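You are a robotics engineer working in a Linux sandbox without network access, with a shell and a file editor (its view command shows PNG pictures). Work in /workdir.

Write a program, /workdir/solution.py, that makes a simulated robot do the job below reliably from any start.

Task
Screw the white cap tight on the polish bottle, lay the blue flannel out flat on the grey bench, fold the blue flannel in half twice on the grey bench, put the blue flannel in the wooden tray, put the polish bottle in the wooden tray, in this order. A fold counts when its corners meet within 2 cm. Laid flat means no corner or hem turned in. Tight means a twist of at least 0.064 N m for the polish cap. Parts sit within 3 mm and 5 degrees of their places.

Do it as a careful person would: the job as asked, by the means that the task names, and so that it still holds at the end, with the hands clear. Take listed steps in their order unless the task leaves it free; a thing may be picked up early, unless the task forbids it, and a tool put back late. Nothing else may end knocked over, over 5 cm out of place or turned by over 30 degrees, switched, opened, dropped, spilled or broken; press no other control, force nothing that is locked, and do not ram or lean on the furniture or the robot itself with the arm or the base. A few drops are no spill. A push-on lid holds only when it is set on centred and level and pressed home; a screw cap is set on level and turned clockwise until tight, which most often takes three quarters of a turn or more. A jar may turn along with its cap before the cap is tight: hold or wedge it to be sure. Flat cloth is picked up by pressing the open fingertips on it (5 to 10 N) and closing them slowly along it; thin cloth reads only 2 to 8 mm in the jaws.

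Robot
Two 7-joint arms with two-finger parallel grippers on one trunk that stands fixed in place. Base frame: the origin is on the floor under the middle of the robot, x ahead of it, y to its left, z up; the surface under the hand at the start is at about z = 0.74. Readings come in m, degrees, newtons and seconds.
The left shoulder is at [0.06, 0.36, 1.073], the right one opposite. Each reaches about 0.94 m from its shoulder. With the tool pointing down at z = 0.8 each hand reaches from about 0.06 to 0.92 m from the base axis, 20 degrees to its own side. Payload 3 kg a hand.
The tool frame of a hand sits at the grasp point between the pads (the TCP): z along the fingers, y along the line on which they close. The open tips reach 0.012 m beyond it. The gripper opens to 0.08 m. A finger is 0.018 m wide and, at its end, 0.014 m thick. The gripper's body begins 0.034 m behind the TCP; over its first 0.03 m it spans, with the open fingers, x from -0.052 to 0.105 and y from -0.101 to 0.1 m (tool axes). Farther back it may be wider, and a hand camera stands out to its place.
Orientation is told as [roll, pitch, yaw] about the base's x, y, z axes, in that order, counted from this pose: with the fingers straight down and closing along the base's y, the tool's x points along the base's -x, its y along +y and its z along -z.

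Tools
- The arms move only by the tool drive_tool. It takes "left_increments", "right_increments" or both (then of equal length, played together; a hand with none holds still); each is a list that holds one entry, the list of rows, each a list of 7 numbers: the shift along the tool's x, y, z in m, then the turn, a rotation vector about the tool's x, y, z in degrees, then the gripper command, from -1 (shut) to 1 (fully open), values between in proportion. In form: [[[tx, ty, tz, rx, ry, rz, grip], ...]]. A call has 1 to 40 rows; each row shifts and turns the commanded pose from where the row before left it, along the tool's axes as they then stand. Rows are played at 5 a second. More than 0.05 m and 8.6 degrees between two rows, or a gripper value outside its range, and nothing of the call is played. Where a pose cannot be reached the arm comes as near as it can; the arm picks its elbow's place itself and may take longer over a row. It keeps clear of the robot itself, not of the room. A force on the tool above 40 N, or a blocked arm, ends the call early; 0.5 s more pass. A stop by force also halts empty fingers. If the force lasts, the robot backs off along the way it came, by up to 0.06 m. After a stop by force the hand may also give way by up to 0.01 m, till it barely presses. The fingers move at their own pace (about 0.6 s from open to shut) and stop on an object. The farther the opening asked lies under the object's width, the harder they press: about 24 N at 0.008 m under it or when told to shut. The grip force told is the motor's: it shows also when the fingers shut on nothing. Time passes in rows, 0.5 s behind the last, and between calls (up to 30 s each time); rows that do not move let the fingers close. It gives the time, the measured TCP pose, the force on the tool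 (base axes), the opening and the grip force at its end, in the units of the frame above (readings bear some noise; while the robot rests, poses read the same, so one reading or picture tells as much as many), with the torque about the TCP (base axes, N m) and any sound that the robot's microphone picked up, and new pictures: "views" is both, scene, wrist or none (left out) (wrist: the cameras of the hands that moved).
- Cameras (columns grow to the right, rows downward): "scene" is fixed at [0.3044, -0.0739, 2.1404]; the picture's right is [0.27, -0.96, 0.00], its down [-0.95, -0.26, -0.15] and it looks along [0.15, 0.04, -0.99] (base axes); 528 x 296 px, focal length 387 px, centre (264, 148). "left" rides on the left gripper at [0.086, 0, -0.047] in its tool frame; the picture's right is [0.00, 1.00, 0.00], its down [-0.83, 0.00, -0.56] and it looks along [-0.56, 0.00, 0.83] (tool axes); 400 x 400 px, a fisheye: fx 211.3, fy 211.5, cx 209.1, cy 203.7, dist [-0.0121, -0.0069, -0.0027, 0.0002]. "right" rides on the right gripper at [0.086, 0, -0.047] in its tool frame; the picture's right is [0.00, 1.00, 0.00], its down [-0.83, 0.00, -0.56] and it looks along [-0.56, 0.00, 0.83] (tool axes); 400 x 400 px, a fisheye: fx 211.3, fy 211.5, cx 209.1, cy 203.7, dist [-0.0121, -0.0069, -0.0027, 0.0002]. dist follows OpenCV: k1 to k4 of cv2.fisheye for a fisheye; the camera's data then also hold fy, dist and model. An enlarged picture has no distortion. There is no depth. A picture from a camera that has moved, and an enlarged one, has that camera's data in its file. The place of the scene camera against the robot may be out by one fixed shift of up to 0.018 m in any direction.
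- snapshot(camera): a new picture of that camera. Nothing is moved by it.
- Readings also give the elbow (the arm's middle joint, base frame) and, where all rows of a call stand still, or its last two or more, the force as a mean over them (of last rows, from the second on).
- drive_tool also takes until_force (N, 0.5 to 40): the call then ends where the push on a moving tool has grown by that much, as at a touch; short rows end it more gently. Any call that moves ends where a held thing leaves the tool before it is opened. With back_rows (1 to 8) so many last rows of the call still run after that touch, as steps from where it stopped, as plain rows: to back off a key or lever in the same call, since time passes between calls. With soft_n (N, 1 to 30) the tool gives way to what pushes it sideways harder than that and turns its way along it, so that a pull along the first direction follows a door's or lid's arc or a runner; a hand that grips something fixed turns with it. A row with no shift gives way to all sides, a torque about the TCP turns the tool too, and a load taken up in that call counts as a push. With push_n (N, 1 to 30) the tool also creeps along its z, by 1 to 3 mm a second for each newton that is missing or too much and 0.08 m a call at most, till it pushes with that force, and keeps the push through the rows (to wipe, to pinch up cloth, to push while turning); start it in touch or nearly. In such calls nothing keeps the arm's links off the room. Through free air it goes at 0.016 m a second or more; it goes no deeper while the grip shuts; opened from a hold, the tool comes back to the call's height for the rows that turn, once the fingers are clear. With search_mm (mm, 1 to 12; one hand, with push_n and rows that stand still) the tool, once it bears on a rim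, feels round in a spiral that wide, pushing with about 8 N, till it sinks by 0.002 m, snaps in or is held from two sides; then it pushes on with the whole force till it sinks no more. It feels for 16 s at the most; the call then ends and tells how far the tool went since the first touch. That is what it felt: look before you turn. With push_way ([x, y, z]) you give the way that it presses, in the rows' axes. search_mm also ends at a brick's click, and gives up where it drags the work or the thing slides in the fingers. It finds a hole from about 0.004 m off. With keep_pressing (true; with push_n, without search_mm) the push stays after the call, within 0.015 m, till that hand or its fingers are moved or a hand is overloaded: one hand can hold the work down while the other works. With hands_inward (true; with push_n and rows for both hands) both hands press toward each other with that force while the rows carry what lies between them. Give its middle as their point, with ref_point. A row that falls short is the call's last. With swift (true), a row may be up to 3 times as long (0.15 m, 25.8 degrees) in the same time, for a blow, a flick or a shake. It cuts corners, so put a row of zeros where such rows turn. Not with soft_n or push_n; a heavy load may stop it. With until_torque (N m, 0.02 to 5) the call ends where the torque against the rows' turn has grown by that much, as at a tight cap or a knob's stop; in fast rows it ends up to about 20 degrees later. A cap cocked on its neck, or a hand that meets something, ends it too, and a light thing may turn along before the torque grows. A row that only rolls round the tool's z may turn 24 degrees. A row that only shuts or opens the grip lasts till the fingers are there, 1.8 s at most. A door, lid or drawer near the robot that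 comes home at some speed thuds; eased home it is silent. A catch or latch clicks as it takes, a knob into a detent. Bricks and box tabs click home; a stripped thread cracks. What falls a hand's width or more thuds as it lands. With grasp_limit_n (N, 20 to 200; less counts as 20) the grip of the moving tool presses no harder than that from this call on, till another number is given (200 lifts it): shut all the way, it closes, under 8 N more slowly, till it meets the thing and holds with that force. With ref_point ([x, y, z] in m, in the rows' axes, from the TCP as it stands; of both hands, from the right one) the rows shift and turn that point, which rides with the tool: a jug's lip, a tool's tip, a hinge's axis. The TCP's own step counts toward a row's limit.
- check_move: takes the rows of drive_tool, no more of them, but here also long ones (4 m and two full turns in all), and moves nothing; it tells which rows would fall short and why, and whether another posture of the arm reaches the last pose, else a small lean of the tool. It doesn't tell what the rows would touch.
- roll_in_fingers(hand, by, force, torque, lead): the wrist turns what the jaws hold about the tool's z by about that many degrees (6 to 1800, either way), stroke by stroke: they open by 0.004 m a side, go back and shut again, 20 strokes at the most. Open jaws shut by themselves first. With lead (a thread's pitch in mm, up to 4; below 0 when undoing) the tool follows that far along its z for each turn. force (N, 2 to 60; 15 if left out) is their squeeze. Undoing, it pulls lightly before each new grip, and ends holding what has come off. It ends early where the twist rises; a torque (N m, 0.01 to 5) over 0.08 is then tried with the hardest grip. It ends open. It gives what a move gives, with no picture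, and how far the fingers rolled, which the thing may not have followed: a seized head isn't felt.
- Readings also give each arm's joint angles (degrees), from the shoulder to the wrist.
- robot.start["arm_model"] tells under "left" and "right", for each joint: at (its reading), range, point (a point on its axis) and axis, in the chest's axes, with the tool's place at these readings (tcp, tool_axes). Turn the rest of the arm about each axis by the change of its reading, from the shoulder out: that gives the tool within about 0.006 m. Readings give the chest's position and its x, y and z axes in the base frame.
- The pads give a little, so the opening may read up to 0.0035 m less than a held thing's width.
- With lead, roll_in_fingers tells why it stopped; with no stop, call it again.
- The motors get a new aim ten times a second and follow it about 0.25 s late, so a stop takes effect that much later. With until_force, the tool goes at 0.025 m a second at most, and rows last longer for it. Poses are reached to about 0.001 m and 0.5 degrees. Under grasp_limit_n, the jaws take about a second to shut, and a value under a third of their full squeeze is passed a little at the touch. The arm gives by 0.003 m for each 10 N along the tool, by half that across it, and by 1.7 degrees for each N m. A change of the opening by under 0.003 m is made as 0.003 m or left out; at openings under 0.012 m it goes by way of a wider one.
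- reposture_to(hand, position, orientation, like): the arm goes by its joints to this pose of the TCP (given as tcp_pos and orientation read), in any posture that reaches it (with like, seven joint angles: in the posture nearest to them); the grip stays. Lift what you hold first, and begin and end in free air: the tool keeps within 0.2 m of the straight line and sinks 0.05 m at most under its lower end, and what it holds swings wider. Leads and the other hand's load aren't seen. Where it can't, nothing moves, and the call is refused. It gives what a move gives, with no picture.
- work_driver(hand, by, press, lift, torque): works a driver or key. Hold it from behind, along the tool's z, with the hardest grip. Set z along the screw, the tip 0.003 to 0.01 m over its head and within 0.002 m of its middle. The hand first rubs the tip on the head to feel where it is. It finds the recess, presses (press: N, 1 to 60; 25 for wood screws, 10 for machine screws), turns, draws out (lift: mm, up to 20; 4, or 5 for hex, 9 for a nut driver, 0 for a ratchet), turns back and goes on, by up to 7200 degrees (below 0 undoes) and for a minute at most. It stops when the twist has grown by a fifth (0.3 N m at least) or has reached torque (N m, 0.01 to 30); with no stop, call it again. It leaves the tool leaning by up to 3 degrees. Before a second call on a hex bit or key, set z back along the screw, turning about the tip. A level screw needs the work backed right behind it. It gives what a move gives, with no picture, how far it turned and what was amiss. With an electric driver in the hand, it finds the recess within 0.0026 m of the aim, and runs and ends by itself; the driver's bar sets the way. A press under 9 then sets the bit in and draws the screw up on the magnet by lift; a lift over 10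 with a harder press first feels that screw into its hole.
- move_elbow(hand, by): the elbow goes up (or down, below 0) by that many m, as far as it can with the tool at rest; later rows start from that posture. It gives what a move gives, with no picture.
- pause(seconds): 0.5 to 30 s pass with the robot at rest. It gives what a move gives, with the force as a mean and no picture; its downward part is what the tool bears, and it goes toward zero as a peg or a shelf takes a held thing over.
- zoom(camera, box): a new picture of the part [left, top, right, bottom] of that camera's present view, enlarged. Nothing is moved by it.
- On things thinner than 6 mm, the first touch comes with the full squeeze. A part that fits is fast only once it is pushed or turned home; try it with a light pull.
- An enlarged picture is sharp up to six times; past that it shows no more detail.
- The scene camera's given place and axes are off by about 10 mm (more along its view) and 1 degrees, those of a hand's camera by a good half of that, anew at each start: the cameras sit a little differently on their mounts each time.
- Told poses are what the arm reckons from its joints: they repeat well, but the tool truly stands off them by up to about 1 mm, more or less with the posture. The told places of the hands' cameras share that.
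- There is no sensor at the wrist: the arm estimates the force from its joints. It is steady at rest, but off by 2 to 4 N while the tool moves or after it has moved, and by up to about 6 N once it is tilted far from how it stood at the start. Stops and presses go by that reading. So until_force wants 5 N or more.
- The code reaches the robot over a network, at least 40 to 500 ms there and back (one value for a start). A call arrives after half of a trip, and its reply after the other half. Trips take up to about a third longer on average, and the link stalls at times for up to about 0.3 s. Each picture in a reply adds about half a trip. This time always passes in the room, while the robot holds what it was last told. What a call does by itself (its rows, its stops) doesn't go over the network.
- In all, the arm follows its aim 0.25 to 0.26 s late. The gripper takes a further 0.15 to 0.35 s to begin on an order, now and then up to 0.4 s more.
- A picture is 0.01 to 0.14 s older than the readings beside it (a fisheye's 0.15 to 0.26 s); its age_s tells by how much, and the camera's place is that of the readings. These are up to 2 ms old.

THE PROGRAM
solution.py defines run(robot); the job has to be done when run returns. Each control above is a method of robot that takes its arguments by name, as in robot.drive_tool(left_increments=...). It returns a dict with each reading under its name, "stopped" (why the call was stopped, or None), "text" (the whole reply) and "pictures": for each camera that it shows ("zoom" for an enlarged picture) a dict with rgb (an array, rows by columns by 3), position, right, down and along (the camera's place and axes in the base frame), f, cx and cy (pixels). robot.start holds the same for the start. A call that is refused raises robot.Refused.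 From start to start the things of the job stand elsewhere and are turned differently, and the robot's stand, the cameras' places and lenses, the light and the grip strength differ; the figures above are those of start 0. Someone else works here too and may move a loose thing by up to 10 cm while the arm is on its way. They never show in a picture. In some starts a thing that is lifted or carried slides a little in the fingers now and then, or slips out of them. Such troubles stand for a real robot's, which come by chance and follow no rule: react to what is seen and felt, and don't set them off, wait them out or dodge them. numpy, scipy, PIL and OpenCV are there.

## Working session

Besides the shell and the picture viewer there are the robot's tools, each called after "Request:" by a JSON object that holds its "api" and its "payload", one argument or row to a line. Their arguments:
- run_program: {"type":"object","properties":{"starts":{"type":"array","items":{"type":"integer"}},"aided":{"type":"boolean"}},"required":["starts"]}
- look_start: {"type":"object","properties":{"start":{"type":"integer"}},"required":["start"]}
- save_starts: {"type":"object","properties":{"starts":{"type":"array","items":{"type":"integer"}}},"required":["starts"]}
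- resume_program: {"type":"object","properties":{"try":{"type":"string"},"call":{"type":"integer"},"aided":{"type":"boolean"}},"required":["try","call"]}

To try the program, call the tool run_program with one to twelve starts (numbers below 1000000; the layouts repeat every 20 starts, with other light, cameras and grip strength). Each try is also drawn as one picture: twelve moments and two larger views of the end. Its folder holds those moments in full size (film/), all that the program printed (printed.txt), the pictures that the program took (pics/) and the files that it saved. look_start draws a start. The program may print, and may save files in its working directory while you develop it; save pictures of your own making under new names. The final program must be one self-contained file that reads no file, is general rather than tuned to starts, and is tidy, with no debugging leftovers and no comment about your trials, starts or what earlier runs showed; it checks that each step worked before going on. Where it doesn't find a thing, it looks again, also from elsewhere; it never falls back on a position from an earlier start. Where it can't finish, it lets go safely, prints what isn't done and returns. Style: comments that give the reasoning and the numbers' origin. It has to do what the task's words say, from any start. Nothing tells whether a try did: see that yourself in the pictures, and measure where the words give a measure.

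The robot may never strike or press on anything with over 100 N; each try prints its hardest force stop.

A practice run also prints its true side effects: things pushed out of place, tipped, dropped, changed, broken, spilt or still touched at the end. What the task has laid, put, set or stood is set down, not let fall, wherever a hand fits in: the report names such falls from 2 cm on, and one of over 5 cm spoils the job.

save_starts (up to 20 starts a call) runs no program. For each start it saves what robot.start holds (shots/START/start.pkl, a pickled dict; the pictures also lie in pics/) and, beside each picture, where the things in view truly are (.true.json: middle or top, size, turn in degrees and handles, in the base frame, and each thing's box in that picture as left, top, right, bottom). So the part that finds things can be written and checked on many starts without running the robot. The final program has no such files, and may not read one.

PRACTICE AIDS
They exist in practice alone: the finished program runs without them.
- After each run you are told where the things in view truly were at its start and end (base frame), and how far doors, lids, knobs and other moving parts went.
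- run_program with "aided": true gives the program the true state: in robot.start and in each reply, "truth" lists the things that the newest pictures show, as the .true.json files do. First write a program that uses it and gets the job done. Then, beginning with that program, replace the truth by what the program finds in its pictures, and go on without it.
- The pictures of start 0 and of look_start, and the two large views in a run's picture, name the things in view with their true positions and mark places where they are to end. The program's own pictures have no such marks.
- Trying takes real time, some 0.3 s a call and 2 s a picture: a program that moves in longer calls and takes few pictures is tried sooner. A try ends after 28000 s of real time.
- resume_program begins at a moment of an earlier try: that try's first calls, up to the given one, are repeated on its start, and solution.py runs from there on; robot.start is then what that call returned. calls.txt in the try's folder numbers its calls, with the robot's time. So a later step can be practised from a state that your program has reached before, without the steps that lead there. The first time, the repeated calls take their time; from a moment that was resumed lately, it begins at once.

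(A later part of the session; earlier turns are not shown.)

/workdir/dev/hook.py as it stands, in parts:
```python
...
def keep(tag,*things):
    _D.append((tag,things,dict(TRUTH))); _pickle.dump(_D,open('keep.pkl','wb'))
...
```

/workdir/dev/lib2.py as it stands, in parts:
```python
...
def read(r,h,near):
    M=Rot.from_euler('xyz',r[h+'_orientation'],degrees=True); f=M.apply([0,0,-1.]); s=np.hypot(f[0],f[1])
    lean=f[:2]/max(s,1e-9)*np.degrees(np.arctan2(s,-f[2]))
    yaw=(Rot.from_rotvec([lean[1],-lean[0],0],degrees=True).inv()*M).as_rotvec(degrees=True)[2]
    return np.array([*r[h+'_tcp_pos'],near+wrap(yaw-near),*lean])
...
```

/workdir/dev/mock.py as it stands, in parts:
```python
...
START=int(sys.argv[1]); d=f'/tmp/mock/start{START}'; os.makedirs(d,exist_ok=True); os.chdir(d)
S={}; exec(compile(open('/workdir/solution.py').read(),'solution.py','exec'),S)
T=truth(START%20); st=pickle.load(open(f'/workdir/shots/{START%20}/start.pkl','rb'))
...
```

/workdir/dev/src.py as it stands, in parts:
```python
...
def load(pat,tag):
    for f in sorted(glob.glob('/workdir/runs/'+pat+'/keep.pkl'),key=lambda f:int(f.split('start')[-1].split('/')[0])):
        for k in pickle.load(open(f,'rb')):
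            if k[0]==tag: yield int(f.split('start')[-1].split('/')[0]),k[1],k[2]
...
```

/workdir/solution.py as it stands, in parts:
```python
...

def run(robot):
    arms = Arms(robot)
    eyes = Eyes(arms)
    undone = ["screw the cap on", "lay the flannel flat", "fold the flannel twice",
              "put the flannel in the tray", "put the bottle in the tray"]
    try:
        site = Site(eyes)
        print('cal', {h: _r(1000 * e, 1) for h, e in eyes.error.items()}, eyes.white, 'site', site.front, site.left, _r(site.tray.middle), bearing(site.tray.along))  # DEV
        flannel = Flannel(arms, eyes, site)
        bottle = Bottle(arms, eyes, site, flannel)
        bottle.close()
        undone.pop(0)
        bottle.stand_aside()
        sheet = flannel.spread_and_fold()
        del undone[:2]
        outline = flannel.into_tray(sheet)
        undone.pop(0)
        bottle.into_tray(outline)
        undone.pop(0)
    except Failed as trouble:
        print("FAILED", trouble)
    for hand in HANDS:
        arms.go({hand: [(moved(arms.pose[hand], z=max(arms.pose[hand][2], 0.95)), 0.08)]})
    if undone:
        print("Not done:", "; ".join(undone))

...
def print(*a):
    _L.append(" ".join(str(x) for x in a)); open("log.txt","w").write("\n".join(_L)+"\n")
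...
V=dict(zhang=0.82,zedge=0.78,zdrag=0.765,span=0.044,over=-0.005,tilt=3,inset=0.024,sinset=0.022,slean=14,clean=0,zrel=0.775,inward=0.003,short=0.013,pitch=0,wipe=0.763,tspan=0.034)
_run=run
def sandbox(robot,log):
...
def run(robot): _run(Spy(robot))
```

```bash
cd /workdir; for d in runs/05[6-9]* runs/06[3-9]* runs/07[0-5]*; do echo "=== $d"; python3 - $d <<'E'
import sys,re
s=open(sys.argv[1]+'/solution.py').read()
i=s.find('_run=run')
t=s[i:]
j=t.rfind('\ndef run(')
print(t[j:][:700])
E
python3 dev/st.py $(basename $d) 'scoop|down|tray|lift|end' | tail -n +2 | head -5; done 2>/dev/null | cut -c1-220 | head -230
```

```text
=== runs/056_start290


 scoop   0.24 top52 z34,39,52,17 (3,-13) (10,-14) (4,-15) at (536,-225) MAX 38 w4.6
 down    0.24 top50 z32,36,50,15 (0,-8) (7,-10) (1,-11) at (551,29) MAX 36 w4.6
 tray    0.25 top45 z13,16,27,6 (2,16) (15,16) (10,12) at (552,25) MAX 26 w49.9
=== runs/057_start290


 scoop   0.24 top39 z3,12,12,1 (4,-5) (1,-11) (-1,-2) at (585,-331) MAX 15 w7.0
 down    0.25 top36 z8,18,18,6 (3,-3) (-1,-7) (0,6) at (583,-125) MAX 13 w7.2
 tray    0.26 top29 z8,18,17,6 (4,-2) (-1,-7) (1,6) at (583,-122) MAX 13 w36.2
=== runs/058_start290


 scoop   0.22 top63 z3,14,10,1 (4,-4) (0,-9) (6,16) at (588,-331) MAX 26 w3.2
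 down    0.23 top57 z9,18,15,6 (4,-2) (2,-2) (18,31) at (598,-126) MAX 36 w3.2
 tray    0.27 top27 z9,19,15,6 (5,-2) (2,-2) (18,30) at (598,-125) MAX 36 w36.2
=== runs/059_start290


 scoop   0.22 top53 z3,13,11,1 (4,-4) (0,-8) (-2,2) at (586,-325) MAX 14 w6.7
 down    0.22 top50 z9,19,18,6 (4,-1) (1,-1) (3,12) at (592,-131) MAX 17 w6.7
 tray    0.25 top33 z9,19,18,6 (5,-1) (2,-1) (4,11) at (591,-128) MAX 16 w35.7
=== runs/063_start290

def run(robot):
    arms,eyes,site,F=sandbox(robot,L290); n=RUN()
    try:
        F.middle,F.radius=np.array([0.49,-0.27]),0.15
        sheet=report(F,'fold2')
        v={63:(0.045,0.015,8),64:(0.065,0.015,8)}.get(n,(0.045,0.015,8)); print('# variant',v)
        by_ridge(F,sheet,*v)
        report(F,'tray')
    except Failed as e: print('FAILED',e)

 scoop   0.25 top37 z3,13,11,1 (4,-5) (0,-11) (-10,4) at (588,-353) MAX 18 w2.0
 down    0.25 top52 z48,52,16,43 (4,6) (-3,19) (8,34) at (571,-164) MAX 44 w2.0
 tray    0.25 top47 z46,47,15,43 (4,7) (-2,21) (10,28) at (571,-158) MAX 40 w45.5
=== runs/064_start290

def run(robot):
    arms,eyes,site,F=sandbox(robot,L290); n=RUN()
    try:
        F.middle,F.radius=np.array([0.49,-0.27]),0.15
        sheet=report(F,'fold2')
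        v={63:(0.045,0.015,8),64:(0.065,0.015,8)}.get(n,(0.045,0.015,8)); print('# variant',v)
        by_ridge(F,sheet,*v)
        report(F,'tray')
    except Failed as e: print('FAILED',e)

 scoop   0.23 top44 z5,14,11,1 (3,-3) (-2,-3) (-7,7) at (588,-349) MAX 15 w7.0
 down    0.22 top53 z21,24,17,53 (18,18) (15,20) (13,31) at (575,-163) MAX 49 w7.2
 tray    0.24 top51 z17,22,16,51 (21,13) (19,16) (19,28) at (575,-154) MAX 48 w64.4
=== runs/065_start290

def run(robot):
    arms,eyes,site,F=sandbox(robot,L290); n=RUN()
    try:
        F.middle,F.radius=np.array([0.49,-0.27]),0.15
        sheet=report(F,'fold2')
        v={65:(0.046,2,1,14),66:(0.036,2,1,14)}.get(n,(0.046,2,1,14)); print('# variant',v)
        by_spine(F,sheet,*v)
        report(F,'tray')
    except Failed as e: print('FAILED',e)

 scoop   0.23 top62 z3,14,10,1 (4,-4) (0,-10) (8,9) at (583,-352) MAX 21 w3.2
 down    0.23 top59 z9,19,13,6 (3,-2) (0,-4) (13,26) at (602,-116) MAX 33 w3.2
 tray    0.27 top28 z9,19,14,6 (3,-3) (0,-4) (13,25) at (602,-114) MAX 32 w35.7
=== runs/066_start290

def run(robot):
    arms,eyes,site,F=sandbox(robot,L290); n=RUN()
    try:
        F.middle,F.radius=np.array([0.49,-0.27]),0.15
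        sheet=report(F,'fold2')
        v={65:(0.046,2,1,14),66:(0.036,2,1,14)}.get(n,(0.046,2,1,14)); print('# variant',v)
        by_spine(F,sheet,*v)
        report(F,'tray')
    except Failed as e: print('FAILED',e)

 scoop   0.22 top59 z3,11,12,1 (4,-4) (0,-11) (0,-4) at (586,-342) MAX 14 w3.5
 down    0.22 top62 z9,18,18,6 (3,-3) (0,-7) (2,3) at (599,-107) MAX 13 w4.1
 tray    0.25 top28 z8,18,17,6 (3,-4) (0,-7) (2,3) at (599,-105) MAX 13 w36.5
=== runs/067_start290

def run(robot):
    arms,eyes,site,F=sandbox(robot,L290); n=RUN()
    try:
        F.middle,F.radius=np.array([0.49,-0.27]),0.15
        sheet=report(F,'fold2')
        v={67:(0.07,0.04,5)}.get(n,(0.07,0.04,5)); print('# variant',v)
        by_wall(F,sheet,*v)
        report(F,'tray')
    except Failed as e: print('FAILED',e)

 down    0.25 top28 z3,11,12,1 (4,-4) (0,-11) (1,-4) at (585,-283) MAX 14 w0.0
 tray    0.25 top28 z3,11,12,1 (4,-4) (0,-11) (1,-4) at (585,-283) MAX 14 w36.0
=== runs/068_start290

def run(robot):
    arms,eyes,site,F=sandbox(robot,L290); n=RUN()
    try:
        F.middle,F.radius=np.array([0.49,-0.27]),0.15
        sheet=report(F,'fold2')
        v={68:[(0.046,-2),(0.034,-2),(0.022,22),(0,22)],69:[(0.06,-2),(0.048,-2),(0.032,22),(0,22)]}.get(n,[(0.046,-2),(0.034,-2),(0.022,22),(0,22)]); print('# variant',v)
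        by_roll(F,sheet,v)
        report(F,'tray')
    except Failed as e: print('FAILED',e)

 scoop   0.22 top48 z3,12,11,1 (4,-5) (0,-12) (2,-1) at (586,-345) MAX 16 w3.8
 down    0.23 top42 z10,20,18,6 (4,-1) (1,1) (6,17) at (596,-120) MAX 21 w3.8
 tray    0.26 top31 z10,19,18,6 (4,-1) (1,0) (6,16) at (597,-113) MAX 20 w36.0
=== runs/069_start290

def run(robot):
    arms,eyes,site,F=sandbox(robot,L290); n=RUN()
    try:
        F.middle,F.radius=np.array([0.49,-0.27]),0.15
        sheet=report(F,'fold2')
        v={68:[(0.046,-2),(0.034,-2),(0.022,22),(0,22)],69:[(0.06,-2),(0.048,-2),(0.032,22),(0,22)]}.get(n,[(0.046,-2),(0.034,-2),(0.022,22),(0,22)]); print('# variant',v)
        by_roll(F,sheet,v)
        report(F,'tray')
    except Failed as e: print('FAILED',e)

 scoop   0.21 top54 z2,10,11,1 (5,-4) (1,-12) (2,-6) at (586,-343) MAX 15 w3.2
 down    0.24 top51 z12,18,17,6 (5,-1) (4,16) (10,26) at (580,-135) MAX 29 w3.5
 tray    0.26 top32 z13,19,16,6 (5,-1) (4,16) (11,27) at (580,-129) MAX 30 w35.7
=== runs/070_start290

def run(robot):
    arms,eyes,site,F=sandbox(robot,L290); n=RUN()
    try:
        F.middle,F.radius=np.array([0.49,-0.27]),0.15
        sheet=report(F,'fold2')
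        v={70:(0.046,'A',0.06,4),71:(0.046,'B',0.06,4)}.get(n,(0.046,'B',0.06,4)); print('# variant',v)
        by_press(F,sheet,*v)
        report(F,'tray'); print('# tray',TRUTH.get('wooden tray'))
    except Failed as e: print('FAILED',e)

 scoop   0.23 top59 z3,14,10,1 (4,-5) (0,-10) (9,9) at (580,-354) MAX 21 w3.8
 down    0.21 top62 z4,11,30,1 (3,-7) (0,-11) (13,14) at (591,-205) MAX 34 w3.8
 tray    0.26 top31 z9,19,16,6 (3,-3) (1,-4) (13,27) at (604,-117) MAX 33 w36.5
=== runs/071_start290

def run(robot):
    arms,eyes,site,F=sandbox(robot,L290); n=RUN()
    try:
        F.middle,F.radius=np.array([0.49,-0.27]),0.15
        sheet=report(F,'fold2')
        v={70:(0.046,'A',0.06,4),71:(0.046,'B',0.06,4)}.get(n,(0.046,'B',0.06,4)); print('# variant',v)
        by_press(F,sheet,*v)
        report(F,'tray'); print('# tray',TRUTH.get('wooden tray'))
    except Failed as e: print('FAILED',e)

 scoop   0.23 top62 z3,14,10,1 (4,-4) (0,-10) (9,10) at (580,-354) MAX 22 w3.8
 down    0.21 top63 z4,11,30,1 (3,-6) (1,-10) (14,15) at (590,-205) MAX 35 w3.8
  FAILED a move was refused: row 1 steps farther than a row can; nothing moved
=== runs/072_start290

def run(robot):
    arms,eyes,site,F=sandbox(robot,L290); n=RUN()
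    try:
        F.middle,F.radius=np.array([0.49,-0.27]),0.15
        sheet=report(F,'fold2')
        v={72:(0.03,2,14),73:(0.024,2,14),74:(0.03,16,7)}.get(n,(0.03,16,7)); print('# variant',v)
        by_spine(F,sheet,*v)
        report(F,'tray')
    except Failed as e: print('FAILED',e)

 scoop   0.23 top44 z3,13,10,1 (4,-4) (0,-10) (6,4) at (588,-341) MAX 15 w5.2
 down    0.24 top49 z9,18,19,6 (4,-3) (2,-4) (15,15) at (584,-112) MAX 24 w5.2
 tray    0.27 top26 z9,18,18,6 (3,-3) (2,-4) (15,14) at (583,-95) MAX 23 w36.2
=== runs/073_start290

def run(robot):
    arms,eyes,site,F=sandbox(robot,L290); n=RUN()
    try:
        F.middle,F.radius=np.array([0.49,-0.27]),0.15
        sheet=report(F,'fold2')
        v={72:(0.03,2,14),73:(0.024,2,14),74:(0.03,16,7)}.get(n,(0.03,16,7)); print('# variant',v)
        by_spine(F,sheet,*v)
        report(F,'tray')
    except Failed as e: print('FAILED',e)

 scoop   0.24 top34 z3,10,12,1 (4,-4) (0,-12) (0,-6) at (584,-341) MAX 15 w3.8
 down    0.24 top36 z8,17,18,6 (3,-3) (-1,-8) (1,-5) at (590,-103) MAX 13 w3.8
 tray    0.26 top24 z8,17,18,6 (3,-3) (-1,-8) (1,-4) at (589,-82) MAX 13 w35.7
=== runs/074_start290

def run(robot):
    arms,eyes,site,F=sandbox(robot,L290); n=RUN()
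    try:
        F.middle,F.radius=np.array([0.49,-0.27]),0.15
        sheet=report(F,'fold2')
        v={72:(0.03,2,14),73:(0.024,2,14),74:(0.03,16,7)}.get(n,(0.03,16,7)); print('# variant',v)
        by_spine(F,sheet,*v)
        report(F,'tray')
    except Failed as e: print('FAILED',e)

 scoop   0.24 top42 z3,14,9,1 (3,-4) (0,-8) (8,9) at (585,-341) MAX 19 w3.8
 down    0.25 top35 z8,19,17,6 (3,-3) (0,-5) (13,16) at (584,-113) MAX 24 w3.8
 tray    0.26 top27 z8,19,16,6 (3,-2) (0,-5) (12,14) at (582,-102) MAX 22 w35.7
=== runs/075_start961

def run(robot):
    arms,eyes,site,F=sandbox(robot,{960:L960,961:L961}.get(START,L290)); n=RUN()
    try:
        F.middle,F.radius=np.array({960:[0.55,-0.25],961:[0.5,-0.24]}.get(START,[0.49,-0.27])),0.2
        sheet=report(F,'begin')
        if sheet.length>0.25:
            F.spine=RIGHT
            sheet=F.attempt(F.fold_again,sheet,(LONG/2,SHORT),(LONG/2,SHORT/2))
        F.into_tray(sheet)
    except Failed as e: print('FAILED',e)

 scoop   0.24 top30 z2,1,14,1 (5,-4) (-3,-14) (-2,-13) at (689,-275) MAX 18 w4.8
 down    0.24 top34 z8,7,20,6 (5,-3) (-3,-11) (-1,-10) at (675,-49) MAX 17 w4.8
 tray    0.25 top27 z8,7,19,6 (5,-3) (-3,-11) (0,-9) at (675,-49) MAX 15 w80.1
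```

View /workdir/runs/076_start988/film.png

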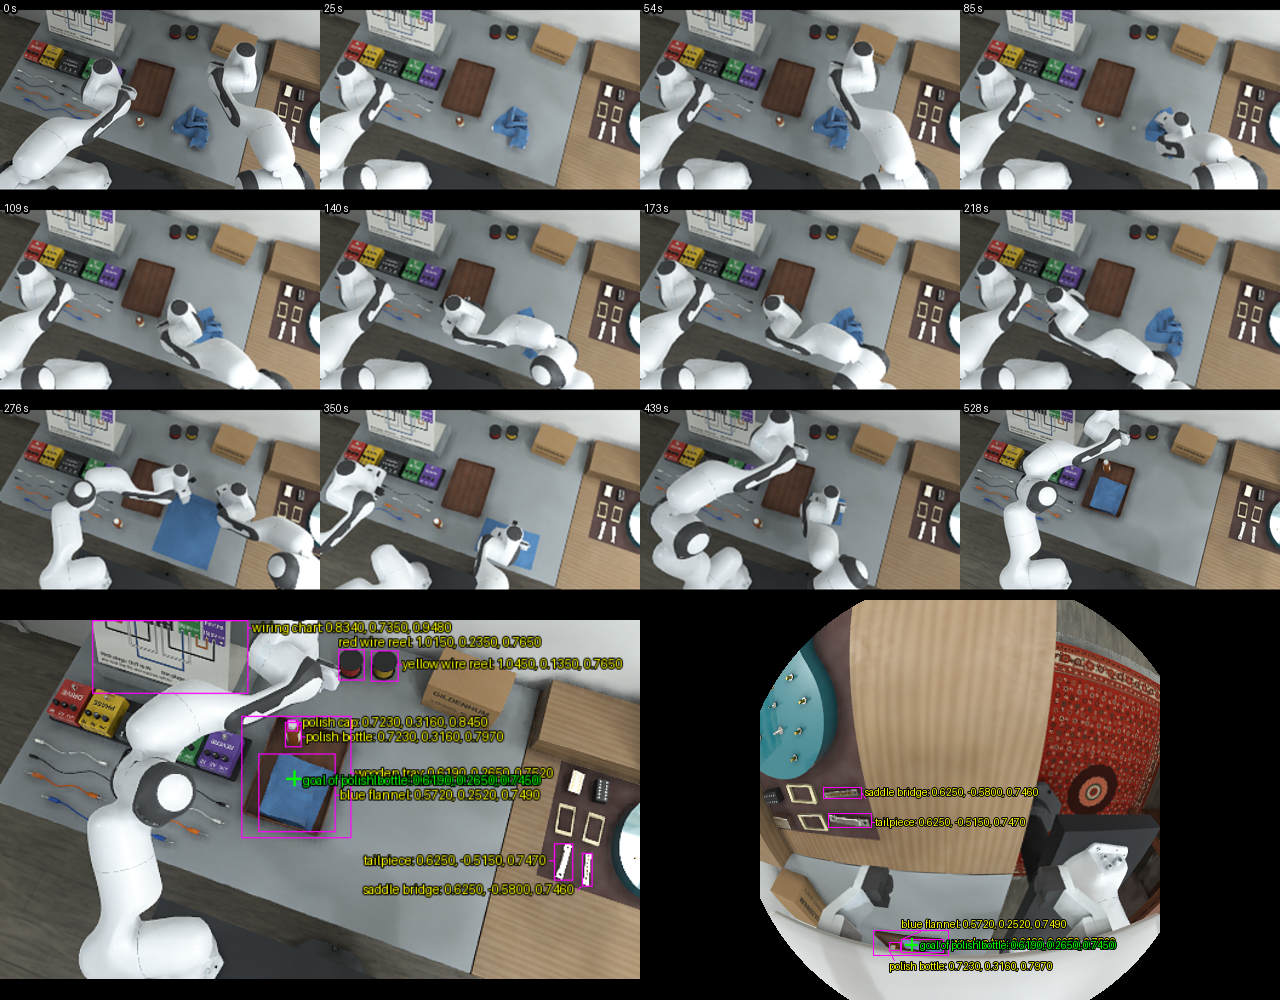

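```bash
cd /workdir; python3 - <<'E'
s=open('runs/056_start290/solution.py').read()
i=s.find('_run=run')
print(s[i:][:3500])
E
cut -c1-220 runs/056_start290/log.txt | tail -30; ls runs/056_start290; ls runs | tail -30 | head -20
```

```text
1 survey:629 t234+1.6(3) r[0.599, -0.245, 1.115][0, 0, 98] w79.5 F[-1, 0, -1]  
S fold2 [[0.692, -0.191, 0.743], [0.699, -0.196, 0.752], [0.691, -0.194, 0.755], [0.687, -0.194, 0.741]] 0.26 0.761 sides [0.012, 0.009, 0.015, 0.006]
# sheet [0.161, 0.2, 0.001] [0.004, 0.001, 0.004, 0.001] [[0.542, -0.153], [0.504, -0.353], [0.66, -0.386], [0.699, -0.194]]
3 slide:1007 t238+4.1(6) r[0.602, -0.272, 0.88][0, 0, -13] w79.5 F[0, 1, -1]  
4 press:696 t240+1.5(2) r[0.601, -0.271, 0.77][0, 0, -13] w79.5 F[0, 1, -1]  
5 press:697 t242+2.9(10) r[0.602, -0.272, 0.756][0, 0, -13] w79.5 F[-1, 1, 2] stopped in row 11 (right hand): the force on the tool changed by as much as was asked; the commanded pose now  
6 slide:1014 t246+3.5(20) r[0.475, -0.293, 0.756][0, -1, -3] w79.5 F[3, 1, 4]  
7 slide:1015 t247+1.2(5) r[0.474, -0.293, 0.877][0, 0, -3] w79.5 F[1, 1, -3]  
8 survey:629 t250+2.3(4) r[0.5, -0.295, 1.116][0, 0, -3] w79.5 F[0, 1, -2]  
S slid [[0.551, -0.199, 0.743], [0.558, -0.202, 0.752], [0.55, -0.202, 0.755], [0.546, -0.203, 0.741]] 0.26 0.761 sides [0.012, 0.009, 0.015, 0.007]
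10 scoop:1092 t253+3.8(4) r[0.53, -0.214, 0.83][-5, 0, -3] w45.5 F[0, 1, 0]  
11 scoop:1097 t254+1.2(1) r[0.531, -0.216, 0.773][-5, 0, -3] w45.5 F[0, 1, 0]  
12 scoop:1098 t257+2.9(8) r[0.53, -0.215, 0.756][-5, 0, -3] w45.5 F[0, 0, 0] stopped in row 11 (right hand): the force on the tool changed by as much as was asked; the commanded pose now  
13 scoop:1102 t261+3.9(19) r[0.53, -0.237, 0.756][-5, 0, -2] w4.9 F[0, 3, 7]  
14 scoop:1103 t262+1.1(6) r[0.529, -0.239, 0.773][0, 0, -3] w4.6 F[0, 0, -2]  
S scoop [[0.539, -0.238, 0.774], [0.546, -0.239, 0.779], [0.54, -0.24, 0.792], [0.536, -0.225, 0.757]] 0.24 0.792 sides [0.009, 0.014, 0.038, 0.022]
15 by_corner:1227 t266+3.4(14) r[0.534, -0.122, 0.812][0, 0, -3] w4.6 F[0, 0, -1]  
S half [[0.544, -0.121, 0.813], [0.551, -0.122, 0.817], [0.545, -0.123, 0.831], [0.545, -0.112, 0.794]] 0.22 0.831 sides [0.008, 0.015, 0.039, 0.021]
16 by_corner:1228 t269+3.6(19) r[0.541, 0.02, 0.771][0, 0, -3] w4.6 F[1, 0, -1]  
S down [[0.551, 0.021, 0.772], [0.558, 0.019, 0.776], [0.552, 0.018, 0.79], [0.551, 0.029, 0.755]] 0.24 0.79 sides [0.008, 0.015, 0.037, 0.019]
17 by_corner:1229 t273+3.4(14) r[0.54, 0.02, 0.881][0, 0, -3] w49.9 F[0, 0, -2]  
18 survey:629 t275+2.3(3) r[0.514, -0.039, 1.113][0, 0, -3] w49.9 F[0, 1, -2]  
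S tray [[0.554, 0.041, 0.753], [0.567, 0.041, 0.756], [0.562, 0.037, 0.767], [0.552, 0.025, 0.746]] 0.25 0.785 sides [0.013, 0.013, 0.026, 0.018]
# sheet [0.16, 0.198, 0.003] [0.008, 0.01, 0.004, 0.003] [[0.415, 0.035], [0.436, -0.165], [0.603, -0.146], [0.567, 0.047]]
c001_right.jpg
c002_zoom.jpg
c008_right.jpg
c009_zoom.jpg
c010_right.jpg
c014_right.jpg
c015_right.jpg
c016_right.jpg
c018_right.jpg
c019_zoom.jpg
calls.txt
film
film.png
keep.pkl
log.txt
pics
printed.txt
solution.py
061_start851
061_start852
061_start856
061_start859
062_start290
063_start290
064_start290
065_start290
066_start290
067_start290
068_start290
069_start290
070_start290
071_start290
072_start290
073_start290
074_start290
075_start961
076_start980
076_start981
```

```bash
cd /workdir; python3 - <<'E'
import pickle
d=pickle.load(open('runs/076_start988/keep.pkl','rb'))
print(d[-1][2]['blue flannel']); print(d[-1][2].get('wooden tray')); print(d[-1][2].get('polish bottle'))
E
cat runs/076_start988/printed.txt | tail -20; sed -n 198,226p runs/076_start988/log.txt | cut -c1-200
```

```text
{'name': 'blue flannel', 'centre': [0.572, 0.252, 0.749], 'corners': [[0.475, 0.33, 0.747], [0.469, 0.172, 0.756], [0.664, 0.166, 0.749], [0.664, 0.339, 0.756]], 'top_z': 0.767, 'own_corners': [[0.664, 0.166, 0.749], [0.658, 0.169, 0.756], [0.665, 0.2, 0.759], [0.663, 0.167, 0.746]], 'lies_open': 0.27}
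{'name': 'wooden tray', 'centre': [0.619, 0.265, 0.752], 'size': [0.235, 0.32, 0.025], 'yaw': -88.0, 'tilt': 0, 'foot_top_z': [0.74, 0.765]}
{'name': 'polish bottle', 'centre': [0.723, 0.316, 0.797], 'size': [0.042, 0.042, 0.104], 'yaw': 108.0, 'tilt': 0, 'foot_top_z': [0.745, 0.849]}
# sheet [0.158, 0.197, 0.001] [0.004, 0.001, 0.002, 0.0] [[0.469, 0.109], [0.507, -0.087], [0.662, -0.063], [0.628, 0.129]]
162 park:206 t424+5.7(6) r[0.381, -0.68, 1.001][0, 0, 100] w80.0 F[0, 0, 1]  
163 survey:675 t428+3.8(6) l[0.631, 0.265, 1.115][0, 0, 0] w79.6 F[0, 0, -1]  
164 slide:1077 t434+5.4(6) r[0.566, 0.02, 0.88][0, 0, -172] w80.0 F[-1, 1, 2]  
165 press:757 t436+2.3(2) r[0.566, 0.023, 0.77][0, 0, -172] w80.0 F[0, -1, 2]  
166 press:758 t439+2.8(9) r[0.567, 0.022, 0.756][0, 0, -172] w80.0 F[0, 1, 4] stopped in row 10 (right hand): the force on the tool changed by as much as was asked; the commanded pose now  
167 slide:1084 t445+6.3(36) r[0.583, 0.026, 0.756][0, 0, 92] w80.0 F[-1, -1, 3]  
168 slide:1085 t446+1.4(5) r[0.582, 0.026, 0.879][0, 0, 92] w80.0 F[-1, 0, 1]  
169 park:206 t450+3.7(5) l[0.361, 0.619, 1.0][0, 0, 0] w79.6 F[-1, 0, -1]  
170 survey:675 t453+2.8(4) r[0.582, 0.053, 1.115][0, 0, 92] w80.0 F[-1, -1, 0]  
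S slid [[0.684, -0.045, 0.743], [0.679, -0.043, 0.75], [0.679, -0.037, 0.752], [0.682, -0.04, 0.741]] 0.26 0.756 sides [0.009, 0.006, 0.012, 0.006]
172 park:206 t459+5.7(6) r[0.382, -0.68, 1.0][0, 0, 92] w80.0 F[-1, 1, 1]  
173 draw_in:1223 t465+6.4(8) l[0.576, 0.104, 0.82][-2, 0, 5] w23.4 F[0, -1, -1]  
# transfer left [0.0, -0.003]
174 press:757 t466+1.3(2) l[0.576, 0.1, 0.772][-2, 0, 5] w23.4 F[0, 0, -1]  
175 press:758 t469+2.8(10) l[0.577, 0.099, 0.757][-2, 0, 5] w23.4 F[1, 0, 1] stopped in row 11 (left hand): the force on the tool changed by as much as was asked; the commanded pose now l 
176 draw_in:1232 t477+8.2(35) l[0.579, 0.092, 0.756][-2, 0, 5] w4.7 F[1, 5, 15]  
177 draw_in:1233 t479+1.4(7) l[0.578, 0.091, 0.768][0, 0, 5] w2.1 F[0, -1, 0]  
S scoop [[0.685, -0.047, 0.745], [0.68, -0.044, 0.753], [0.679, -0.027, 0.754], [0.683, -0.042, 0.741]] 0.25 0.777 sides [0.01, 0.017, 0.02, 0.007]
178 draw_in:1239 t484+5.8(32) l[0.571, 0.326, 0.769][0, 0, 2] w2.1 F[-1, -2, -1]  
S down [[0.664, 0.166, 0.749], [0.658, 0.17, 0.757], [0.665, 0.201, 0.759], [0.663, 0.168, 0.746]] 0.26 0.78 sides [0.011, 0.032, 0.036, 0.004]
179 draw_in:1242 t487+2.9(9) l[0.572, 0.325, 0.88][0, 0, 2] w23.9 F[0, -1, -2]  
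180 survey:675 t490+2.8(4) l[0.631, 0.264, 1.114][0, 0, 0] w23.9 F[0, -1, -1]  
181 survey:675 t492+2.1(3) l[0.6, 0.264, 1.116][0, 0, 0] w23.9 F[1, -2, -1]  
S tray [[0.664, 0.166, 0.749], [0.658, 0.169, 0.756], [0.665, 0.2, 0.759], [0.663, 0.167, 0.746]] 0.27 0.767 sides [0.01, 0.032, 0.036, 0.003]
# outside -0.007879521338443107 [0.198, 0.169, 0.002] [0.001, 0.004, 0.0, 0.009]
183 survey:675 t495+2.3(3) l[0.636, 0.266, 1.114][0, 0, 0] w23.9 F[0, 1, -1]  
184 survey:675 t497+2.6(4) l[0.587, 0.417, 1.115][0, 0, 0] w23.9 F[0, -1, -1]  
185 survey:675 t500+3.1(4) l[0.587, 0.117, 1.116][0, 0, 0] w23.9 F[0, -1, -1]  
```

```bash
cd /workdir; for d in runs/03[0-9]* runs/04[0-9]* runs/05[0-5]*; do echo "=== $d $(grep -h -m2 -i 'variant' $d/log.txt 2>/dev/null | cut -c1-120) | $(grep -o 'def fold[a-z_0-9]*\|def by_[a-z_]*' $d/solution.py | cut -c5- | tr '\n' ' ')"; python3 dev/st.py $(basename $d) 'fold|swept|end|done' 2>/dev/null| tail -n +2 | tail -3; done 2>/dev/null | cut -c1-200 | head -150
```

```text
=== runs/030_start0  | 
  FAILED stopped in row 3 (left hand): the held thing left the tool; the commanded pose is now the measured one
=== runs/030_start11  | 
=== runs/030_start12  | 
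=== runs/030_start15  | 
  11 run:693 t26+7.1(11) r[0.376, 0.177, 0.953][0, 0, -128] w60.0 F[0, 0 (row 32: the arm would meet the other arm; short by 0.022 m and 7.0 degrees)
  FAILED a pose was out of reach
=== runs/030_start16  | 
=== runs/030_start17  | 
=== runs/030_start19  | 
  FAILED stopped in row 7 (right hand): the held thing left the tool; the commanded pose is now the measured one
=== runs/030_start2  | 
=== runs/030_start3  | 
=== runs/030_start4  | 
=== runs/030_start6  | 
=== runs/030_start8  | 
  18 run:701 t42+1.7(10) r[0.413, 0.186, 0.89][0, 0, -105] w23.6 F[0, 1, (row 4: the arm would meet the other arm; short by 0.013 m and 0.0 degrees)
  FAILED a pose was out of reach
=== runs/031_start113 # variant {'skew': 0.02, 'inr': 0.016, 'inl': 0.05, 'short': 0.008, 'lean': 14, 'zr': 0.763, 'span': 0.055, 'tilt': 4, ' | fold_once fold_again 
  FAILED the flannel is not laid flat
=== runs/031_start134 # variant {'skew': 0.0, 'inr': 0.02, 'inl': 0.04, 'short': 0.008, 'lean': 14, 'zr': 0.763, 'span': 0.04, 'tilt': 5, 'zt' | fold_once fold_again 
 fold1   0.51 top23 z7,3,1,1 0-3 (-5,-7) 1-2 (-4,9) w30.5
  60 scoop:903 t149+3.5(16) l[0.374, -0.142, 0.931][2, 0, -94] w45.4 F[- (row 12: the arm would meet the other arm; short by 0.005 m and 1.0 degrees)
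  FAILED a pose was out of reach
=== runs/031_start158 # variant {'skew': 0.01, 'inr': 0.02, 'inl': 0.04, 'short': 0.008, 'lean': 14, 'zr': 0.763, 'span': 0.055, 'tilt': 4, 'z | fold_once fold_again 
  FAILED the flannel is not laid flat
=== runs/031_start164 # variant {'skew': 0.02, 'inr': 0.02, 'inl': 0.04, 'short': 0.008, 'lean': 14, 'zr': 0.763, 'span': 0.04, 'tilt': 5, 'zt | fold_once fold_again 
  FAILED the flannel is not laid flat
=== runs/031_start197 # variant {'skew': 0.0, 'inr': 0.016, 'inl': 0.05, 'short': 0.008, 'lean': 14, 'zr': 0.763, 'span': 0.055, 'tilt': 4, 'z | fold_once fold_again 
 fold1   0.5 top21 z5,4,2,1 0-3 (3,-9) 1-2 (8,20) w29.5
  86 scoop:903 t191+3.7(16) l[0.379, -0.178, 0.936][2, 0, -85] w45.1 F[0 (row 14: the arm would meet the other arm; short by 0.043 m and 7.0 degrees)
  FAILED a pose was out of reach
=== runs/031_start209 # variant {'skew': 0.01, 'inr': 0.016, 'inl': 0.05, 'short': 0.008, 'lean': 14, 'zr': 0.763, 'span': 0.04, 'tilt': 5, 'z | fold_once fold_again 
 fold1   0.52 top18 z1,6,3,1 0-3 (6,-17) 1-2 (3,14) w30.2
  111 fold_again:939 t270+4.0(20) l[0.597, -0.176, 0.835][0, -8, -92] w4 (row 11: the arm would meet the other arm; short by 0.01 m and 0.0 degrees)
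  FAILED a pose was out of reach
=== runs/031_start234 # variant {'skew': 0.02, 'inr': 0.016, 'inl': 0.05, 'short': 0.008, 'lean': 14, 'zr': 0.763, 'span': 0.055, 'tilt': 4, ' | fold_once fold_again 
 fold1   0.52 top17 z9,1,3,2 0-3 (11,-5) 1-2 (15,29) w29.8
  60 scoop:903 t150+3.8(14) l[0.373, -0.142, 0.933][2, 0, -91] w44.8 F[0 (row 13: the arm would meet the other arm; short by 0.022 m and 4.0 degrees)
  FAILED a pose was out of reach
=== runs/031_start27 # variant {'skew': 0.01, 'inr': 0.02, 'inl': 0.04, 'short': 0.008, 'lean': 14, 'zr': 0.763, 'span': 0.055, 'tilt': 4, 'z | fold_once fold_again 
 fold1   0.5 top26 z10,5,1,1 0-3 (2,-8) 1-2 (4,17) w30.3
  91 fold_again:939 t219+3.9(19) l[0.575, -0.21, 0.825][0, -8, -91] w11. (row 12: the arm would meet the other arm; short by 0.01 m and 0.0 degrees)
  FAILED a pose was out of reach
=== runs/031_start3 # variant {'skew': 0.0, 'inr': 0.02, 'inl': 0.04, 'short': 0.008, 'lean': 14, 'zr': 0.763, 'span': 0.04, 'tilt': 5, 'zt' | fold_once fold_again 
  FAILED the flannel is not laid flat
=== runs/031_start49 # variant {'skew': 0.02, 'inr': 0.02, 'inl': 0.04, 'short': 0.008, 'lean': 14, 'zr': 0.763, 'span': 0.04, 'tilt': 5, 'zt | fold_once fold_again 
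 fold1   0.52 top18 z9,2,1,1 0-3 (8,-10) 1-2 (13,26) w30.3
 fold2   0.26 top29 z3,2,1,19 (8,-8) (32,21) (21,-3) at (690,-339) MAX 41 w60.2
=== runs/031_start70 # variant {'skew': 0.0, 'inr': 0.016, 'inl': 0.05, 'short': 0.008, 'lean': 14, 'zr': 0.763, 'span': 0.055, 'tilt': 4, 'z | fold_once fold_again 
 fold1   0.52 top15 z9,3,1,1 0-3 (-11,-3) 1-2 (-9,-7) w29.8
 fold2   0.26 top28 z2,1,1,25 (39,-24) (41,-22) (50,-15) at (620,-379) MAX 57 w60.2
=== runs/031_start92 # variant {'skew': 0.01, 'inr': 0.016, 'inl': 0.05, 'short': 0.008, 'lean': 14, 'zr': 0.763, 'span': 0.04, 'tilt': 5, 'z | fold_once fold_again 
  FAILED the flannel is not laid flat
=== runs/032_start249  | fold_once fold_again 
=== runs/032_start274  | fold_once fold_again 
=== runs/032_start290  | fold_once fold_again 
=== runs/032_start307  | fold_once fold_again 
=== runs/032_start324  | fold_once fold_again 
=== runs/032_start353  | fold_once fold_again 
=== runs/032_start378  | fold_once fold_again 
=== runs/032_start392  | fold_once fold_again 
=== runs/032_start403  | fold_once fold_again 
=== runs/032_start437  | fold_once fold_again 
=== runs/032_start456  | fold_once fold_again 
=== runs/032_start465  | fold_once fold_again 
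=== runs/033_start249 # variant {'drag': 0.04, 'off': 0.0, 'span2': 0.045, 'lean': 28, 'tilt': 6.5, 'zt': 0.818} 0.4159999999999999 | fold_once fold_again 
  FAILED stopped in row 1 (right hand): the held thing left the tool; the commanded pose is now the measured one
=== runs/033_start274 # variant {'drag': 0.08, 'off': 0.0, 'span2': 0.045, 'lean': 28, 'tilt': 6.5, 'zt': 0.818} 0.36 | fold_once fold_again 
 fold1   0.51 top15 z1,3,2,1 0-3 (3,-10) 1-2 (8,24) w29.7
 fold2   0.27 top35 z2,1,4,1 (-4,-4) (51,16) (32,-2) at (612,-292) MAX 58 w30.4
=== runs/033_start290 # variant {'drag': 0.04, 'off': 0.0, 'span2': 0.035, 'lean': 28, 'tilt': 6.5, 'zt': 0.818} 0.36 | fold_once fold_again 
 fold1   0.5 top18 z1,2,1,1 0-3 (-10,-7) 1-2 (-11,-9) w30.2
 fold2   0.31 top38 z1,1,1,21 (17,-86) (121,-137) (14,-4) at (482,-276) MAX 183 w29.9
=== runs/033_start307 # variant {'drag': 0.08, 'off': 0.0, 'span2': 0.035, 'lean': 28, 'tilt': 6.5, 'zt': 0.818} 0.3819999999999999 | fold_once fold_again 
 fold1   0.51 top18 z1,1,1,1 0-3 (-11,-14) 1-2 (-10,-5) w30.6
 fold2   0.35 top40 z1,11,1,7 (108,-150) (172,-152) (173,-31) at (502,-208) MAX 229 w30.3
=== runs/033_start324 # variant {'drag': 0.04, 'off': 0.0, 'span2': 0.045, 'lean': 34, 'tilt': 6.5, 'zt': 0.818} 0.36 | fold_once fold_again 
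 fold1   0.51 top15 z1,5,4,1 0-3 (-15,13) 1-2 (-7,6) w29.7
 fold2   0.26 top33 z15,1,1,1 (-21,-2) (47,-14) (16,-13) at (536,-345) MAX 70 w30.4
=== runs/033_start353 # variant {'drag': 0.08, 'off': 0.0, 'span2': 0.045, 'lean': 34, 'tilt': 6.5, 'zt': 0.818} 0.43 | fold_once fold_again 
 fold1   0.5 top16 z2,1,1,1 0-3 (-9,-4) 1-2 (-6,-7) w29.5
 fold2   0.28 top38 z3,1,3,1 (-5,-12) (129,0) (59,-32) at (638,-248) MAX 134 w30.0
=== runs/033_start378 # variant {'drag': 0.04, 'off': 0.0, 'span2': 0.045, 'lean': 28, 'tilt': 6.5, 'zt': 0.828} 0.4179999999999999 | fold_once fold_again 
  FAILED stopped in row 1 (left hand): the held thing left the tool; the commanded pose is now the measured one
=== runs/033_start392 # variant {'drag': 0.08, 'off': 0.0, 'span2': 0.045, 'lean': 28, 'tilt': 6.5, 'zt': 0.828} 0.43 | fold_once fold_again 
=== runs/033_start403 # variant {'drag': 0.04, 'off': 0.0, 'span2': 0.035, 'lean': 28, 'tilt': 6.5, 'zt': 0.828} 0.43 | fold_once fold_again 
=== runs/033_start437 # variant {'drag': 0.08, 'off': 0.0, 'span2': 0.035, 'lean': 28, 'tilt': 6.5, 'zt': 0.828} 0.36 | fold_once fold_again 
 fold1   0.5 top20 z1,5,4,1 0-3 (-13,-5) 1-2 (-12,-6) w30.4
 fold2   0.3 top31 z1,1,14,1 (30,-85) (107,-124) (37,22) at (472,-273) MAX 163 w29.8
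=== runs/033_start456 # variant {'drag': 0.04, 'off': 0.0, 'span2': 0.045, 'lean': 34, 'tilt': 6.5, 'zt': 0.828} 0.43 | fold_once fold_again 
=== runs/033_start465 # variant {'drag': 0.08, 'off': 0.0, 'span2': 0.045, 'lean': 34, 'tilt': 6.5, 'zt': 0.828} 0.36 | fold_once fold_again 
 fold1   0.5 top18 z1,1,1,1 0-3 (-12,-10) 1-2 (-12,-6) w30.2
 fold2   0.28 top38 z1,1,2,1 (-33,4) (115,6) (40,-18) at (642,-182) MAX 148 w29.9
=== runs/034_start494 # variant {'how': 'scoop', 'drag': 0.13, 'off': 0.0, 'span2': 0.046, 'lean': 30, 'nip': 0.0055, 'tilt': 6.5, 'zt': 0.818 | fold_once fold_again 
 fold1   0.52 top18 z8,2,4,1 0-3 (12,-8) 1-2 (17,28) w29.9
 fold2   0.3 top35 z5,1,5,1 (13,3) (68,20) (79,-6) at (584,-298) MAX 79 w30.1
=== runs/034_start517 # variant {'how': 'nip', 'drag': 0.13, 'off': 0.0, 'span2': 0.046, 'lean': 25, 'nip': 0.0055, 'tilt': 6.5, 'zt': 0.818,  | fold_once fold_again 
 fold1   0.52 top22 z12,5,6,5 0-3 (-9,25) 1-2 (-10,29) w29.7
  FAILED the flannel is not in both hands
=== runs/034_start525 # variant {'how': 'scoop', 'drag': 0.13, 'off': 0.0, 'span2': 0.046, 'lean': 60, 'nip': 0.002, 'tilt': 6.5, 'zt': 0.818, | fold_once fold_again 
 fold1   0.52 top17 z6,2,11,1 0-3 (2,14) 1-2 (5,25) w29.6
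 fold2   0.29 top33 z6,2,1,1 (4,14) (64,-8) (71,-35) at (618,-188) MAX 83 w30.3
=== runs/034_start544 # variant {'how': 'nip', 'drag': 0.13, 'off': 0.0, 'span2': 0.046, 'lean': 25, 'nip': 0.002, 'tilt': 6.5, 'zt': 0.818, ' | fold_once fold_again 
  FAILED the flannel is not laid flat
=== runs/034_start567 # variant {'how': 'scoop', 'drag': 0.13, 'off': 0.0, 'span2': 0.046, 'lean': 30, 'nip': 0.0055, 'tilt': 6.5, 'zt': 0.818 | fold_once fold_again 
 fold1   0.48 top30 z2,3,4,1 0-3 (-13,-14) 1-2 (-17,11) w30.2
 fold2   0.27 top38 z1,13,1,1 (-10,-17) (53,-17) (9,22) at (627,-341) MAX 64 w30.1
=== runs/034_start590 # variant {'how': 'nip', 'drag': 0.13, 'off': 0.0, 'span2': 0.046, 'lean': 25, 'nip': 0.0055, 'tilt': 6.5, 'zt': 0.818,  | fold_once fold_again 
 fold1   0.51 top22 z22,4,3,14 0-3 (2,12) 1-2 (7,23) w29.7
 fold2   0.27 top32 z16,1,3,2 (-6,14) (12,36) (1,6) at (522,-384) MAX 37 w29.7
=== runs/034_start613 # variant {'how': 'scoop', 'drag': 0.13, 'off': 0.0, 'span2': 0.046, 'lean': 60, 'nip': 0.002, 'tilt': 6.5, 'zt': 0.818, | fold_once fold_again 
  FAILED the flannel is not laid flat
=== runs/034_start626 # variant {'how': 'nip', 'drag': 0.13, 'off': 0.0, 'span2': 0.046, 'lean': 25, 'nip': 0.002, 'tilt': 6.5, 'zt': 0.818, ' | fold_once fold_again 
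  65 hang_and_lay:830 t130+4.9(23) l[0.26, -0.269, 1.124][10, -9, -136]  (row 15: the arm would meet the other arm; short by 0.016 m and 2.0 degrees)
  FAILED the flannel is not laid flat
=== runs/034_start655 # variant {'how': 'scoop', 'drag': 0.13, 'off': 0.0, 'span2': 0.046, 'lean': 30, 'nip': 0.0055, 'tilt': 6.5, 'zt': 0.818 | fold_once fold_again 
  66 hang_and_lay:807 t145+1.3(7) r[0.592, -0.085, 0.785][-7, 0, -146] w (row 2: joint 3, 7 at its end (1 is at the shoulder); short by 0.005 m and 8.0 degrees)
  FAILED the flannel is not laid flat
=== runs/034_start661 # variant {'how': 'nip', 'drag': 0.13, 'off': 0.0, 'span2': 0.046, 'lean': 25, 'nip': 0.0055, 'tilt': 6.5, 'zt': 0.818,  | fold_once fold_again 
 fold1   0.51 top25 z9,2,4,1 0-3 (8,-10) 1-2 (13,29) w30.5
 fold2   0.3 top29 z5,1,1,1 (13,-11) (37,30) (36,-2) at (582,-312) MAX 47 w30.2
=== runs/034_start682 # variant {'how': 'scoop', 'drag': 0.13, 'off': 0.0, 'span2': 0.046, 'lean': 60, 'nip': 0.002, 'tilt': 6.5, 'zt': 0.818, | fold_once fold_again 
  FAILED the flannel is not laid flat
=== runs/034_start700 # variant {'how': 'nip', 'drag': 0.13, 'off': 0.0, 'span2': 0.046, 'lean': 25, 'nip': 0.002, 'tilt': 6.5, 'zt': 0.818, ' | fold_once fold_again 
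 fold1   0.51 top17 z7,7,10,4 0-3 (0,12) 1-2 (3,28) w29.6
 fold2   0.27 top23 z7,1,2,3 (1,15) (21,14) (3,-14) at (523,-346) MAX 33 w30.4
=== runs/035_start290  | fold_once fold_again 
 fold2   0.34 top66 z2,1,1,5 (66,-204) (79,-189) (97,-131) at (449,-185) MAX 214 w29.9
 fold2   0.33 top66 z1,1,1,5 (72,-202) (85,-186) (97,-131) at (449,-185) MAX 214 w25.2
  FAILED stopped in row 2 (right hand): the force on the tool passed its limit at 40 N (the readings are from after the stop); the commanded pose is now the measu
=== runs/036_start290 # variant {'span': 0.08, 'push': 7, 'inset': 0.022, 'lean': 0} | fold_once fold_again 
 fold1   0.5 top18 z1,2,1,1 0-3 (-10,-7) 1-2 (-11,-9) w30.2
=== runs/037_start290 # variant {'span': 0.08, 'push': 7, 'inset': 0.018, 'lean': 0, 'lspan': 0.046} | fold_once fold_again 
 fold1   0.5 top18 z1,2,1,1 0-3 (-10,-7) 1-2 (-11,-9) w30.2
 fold2   0.25 top41 z1,1,1,1 (-22,-9) (-4,20) (-41,22) at (554,-398) MAX 46 w29.6
=== runs/038_start290 # variant {'span': 0.08, 'push': 7, 'inset': 0.018, 'lean': 0, 'lspan': 0.08} | fold_once fold_again 
 fold1   0.5 top18 z1,2,1,1 0-3 (-10,-7) 1-2 (-11,-9) w30.2
 fold2   0.27 top26 z1,1,2,2 (-12,-8) (11,-11) (-31,14) at (539,-377) MAX 48 w30.4
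=== runs/039_start290  | fold_once fold_again 
 fold1   0.5 top18 z1,2,1,1 0-3 (-10,-7) 1-2 (-11,-9) w30.2
 fold2   0.28 top25 z1,1,4,1 (-11,-9) (-2,3) (-36,14) at (330,-410) MAX 38 w30.4
=== runs/040_start730 # variant 0.036 0 | fold_once fold_again 
 fold1   0.52 top19 z18,3,5,9 0-3 (14,-11) 1-2 (14,23) w29.6
 fold2   0.25 top25 z20,1,4,10 (19,-9) (18,-4) (5,-10) at (324,-405) MAX 23 w29.9
=== runs/040_start749 # variant 0.046 0 | fold_once fold_again 
 fold1   0.51 top18 z1,3,5,1 0-3 (13,-15) 1-2 (16,26) w30.2
 fold2   0.26 top34 z1,1,1,1 (19,-19) (22,69) (11,38) at (415,-320) MAX 88 w29.5
=== runs/040_start778 # variant 0.07 0 | fold_once fold_again 
  80 park:657 t213+1.3(1) l[0.435, -0.125, 0.896][-11, 0, -4] w29.7 F[0, (row 1: the arm would meet the other arm; short by 0.008 m and 0.0 degrees)
```

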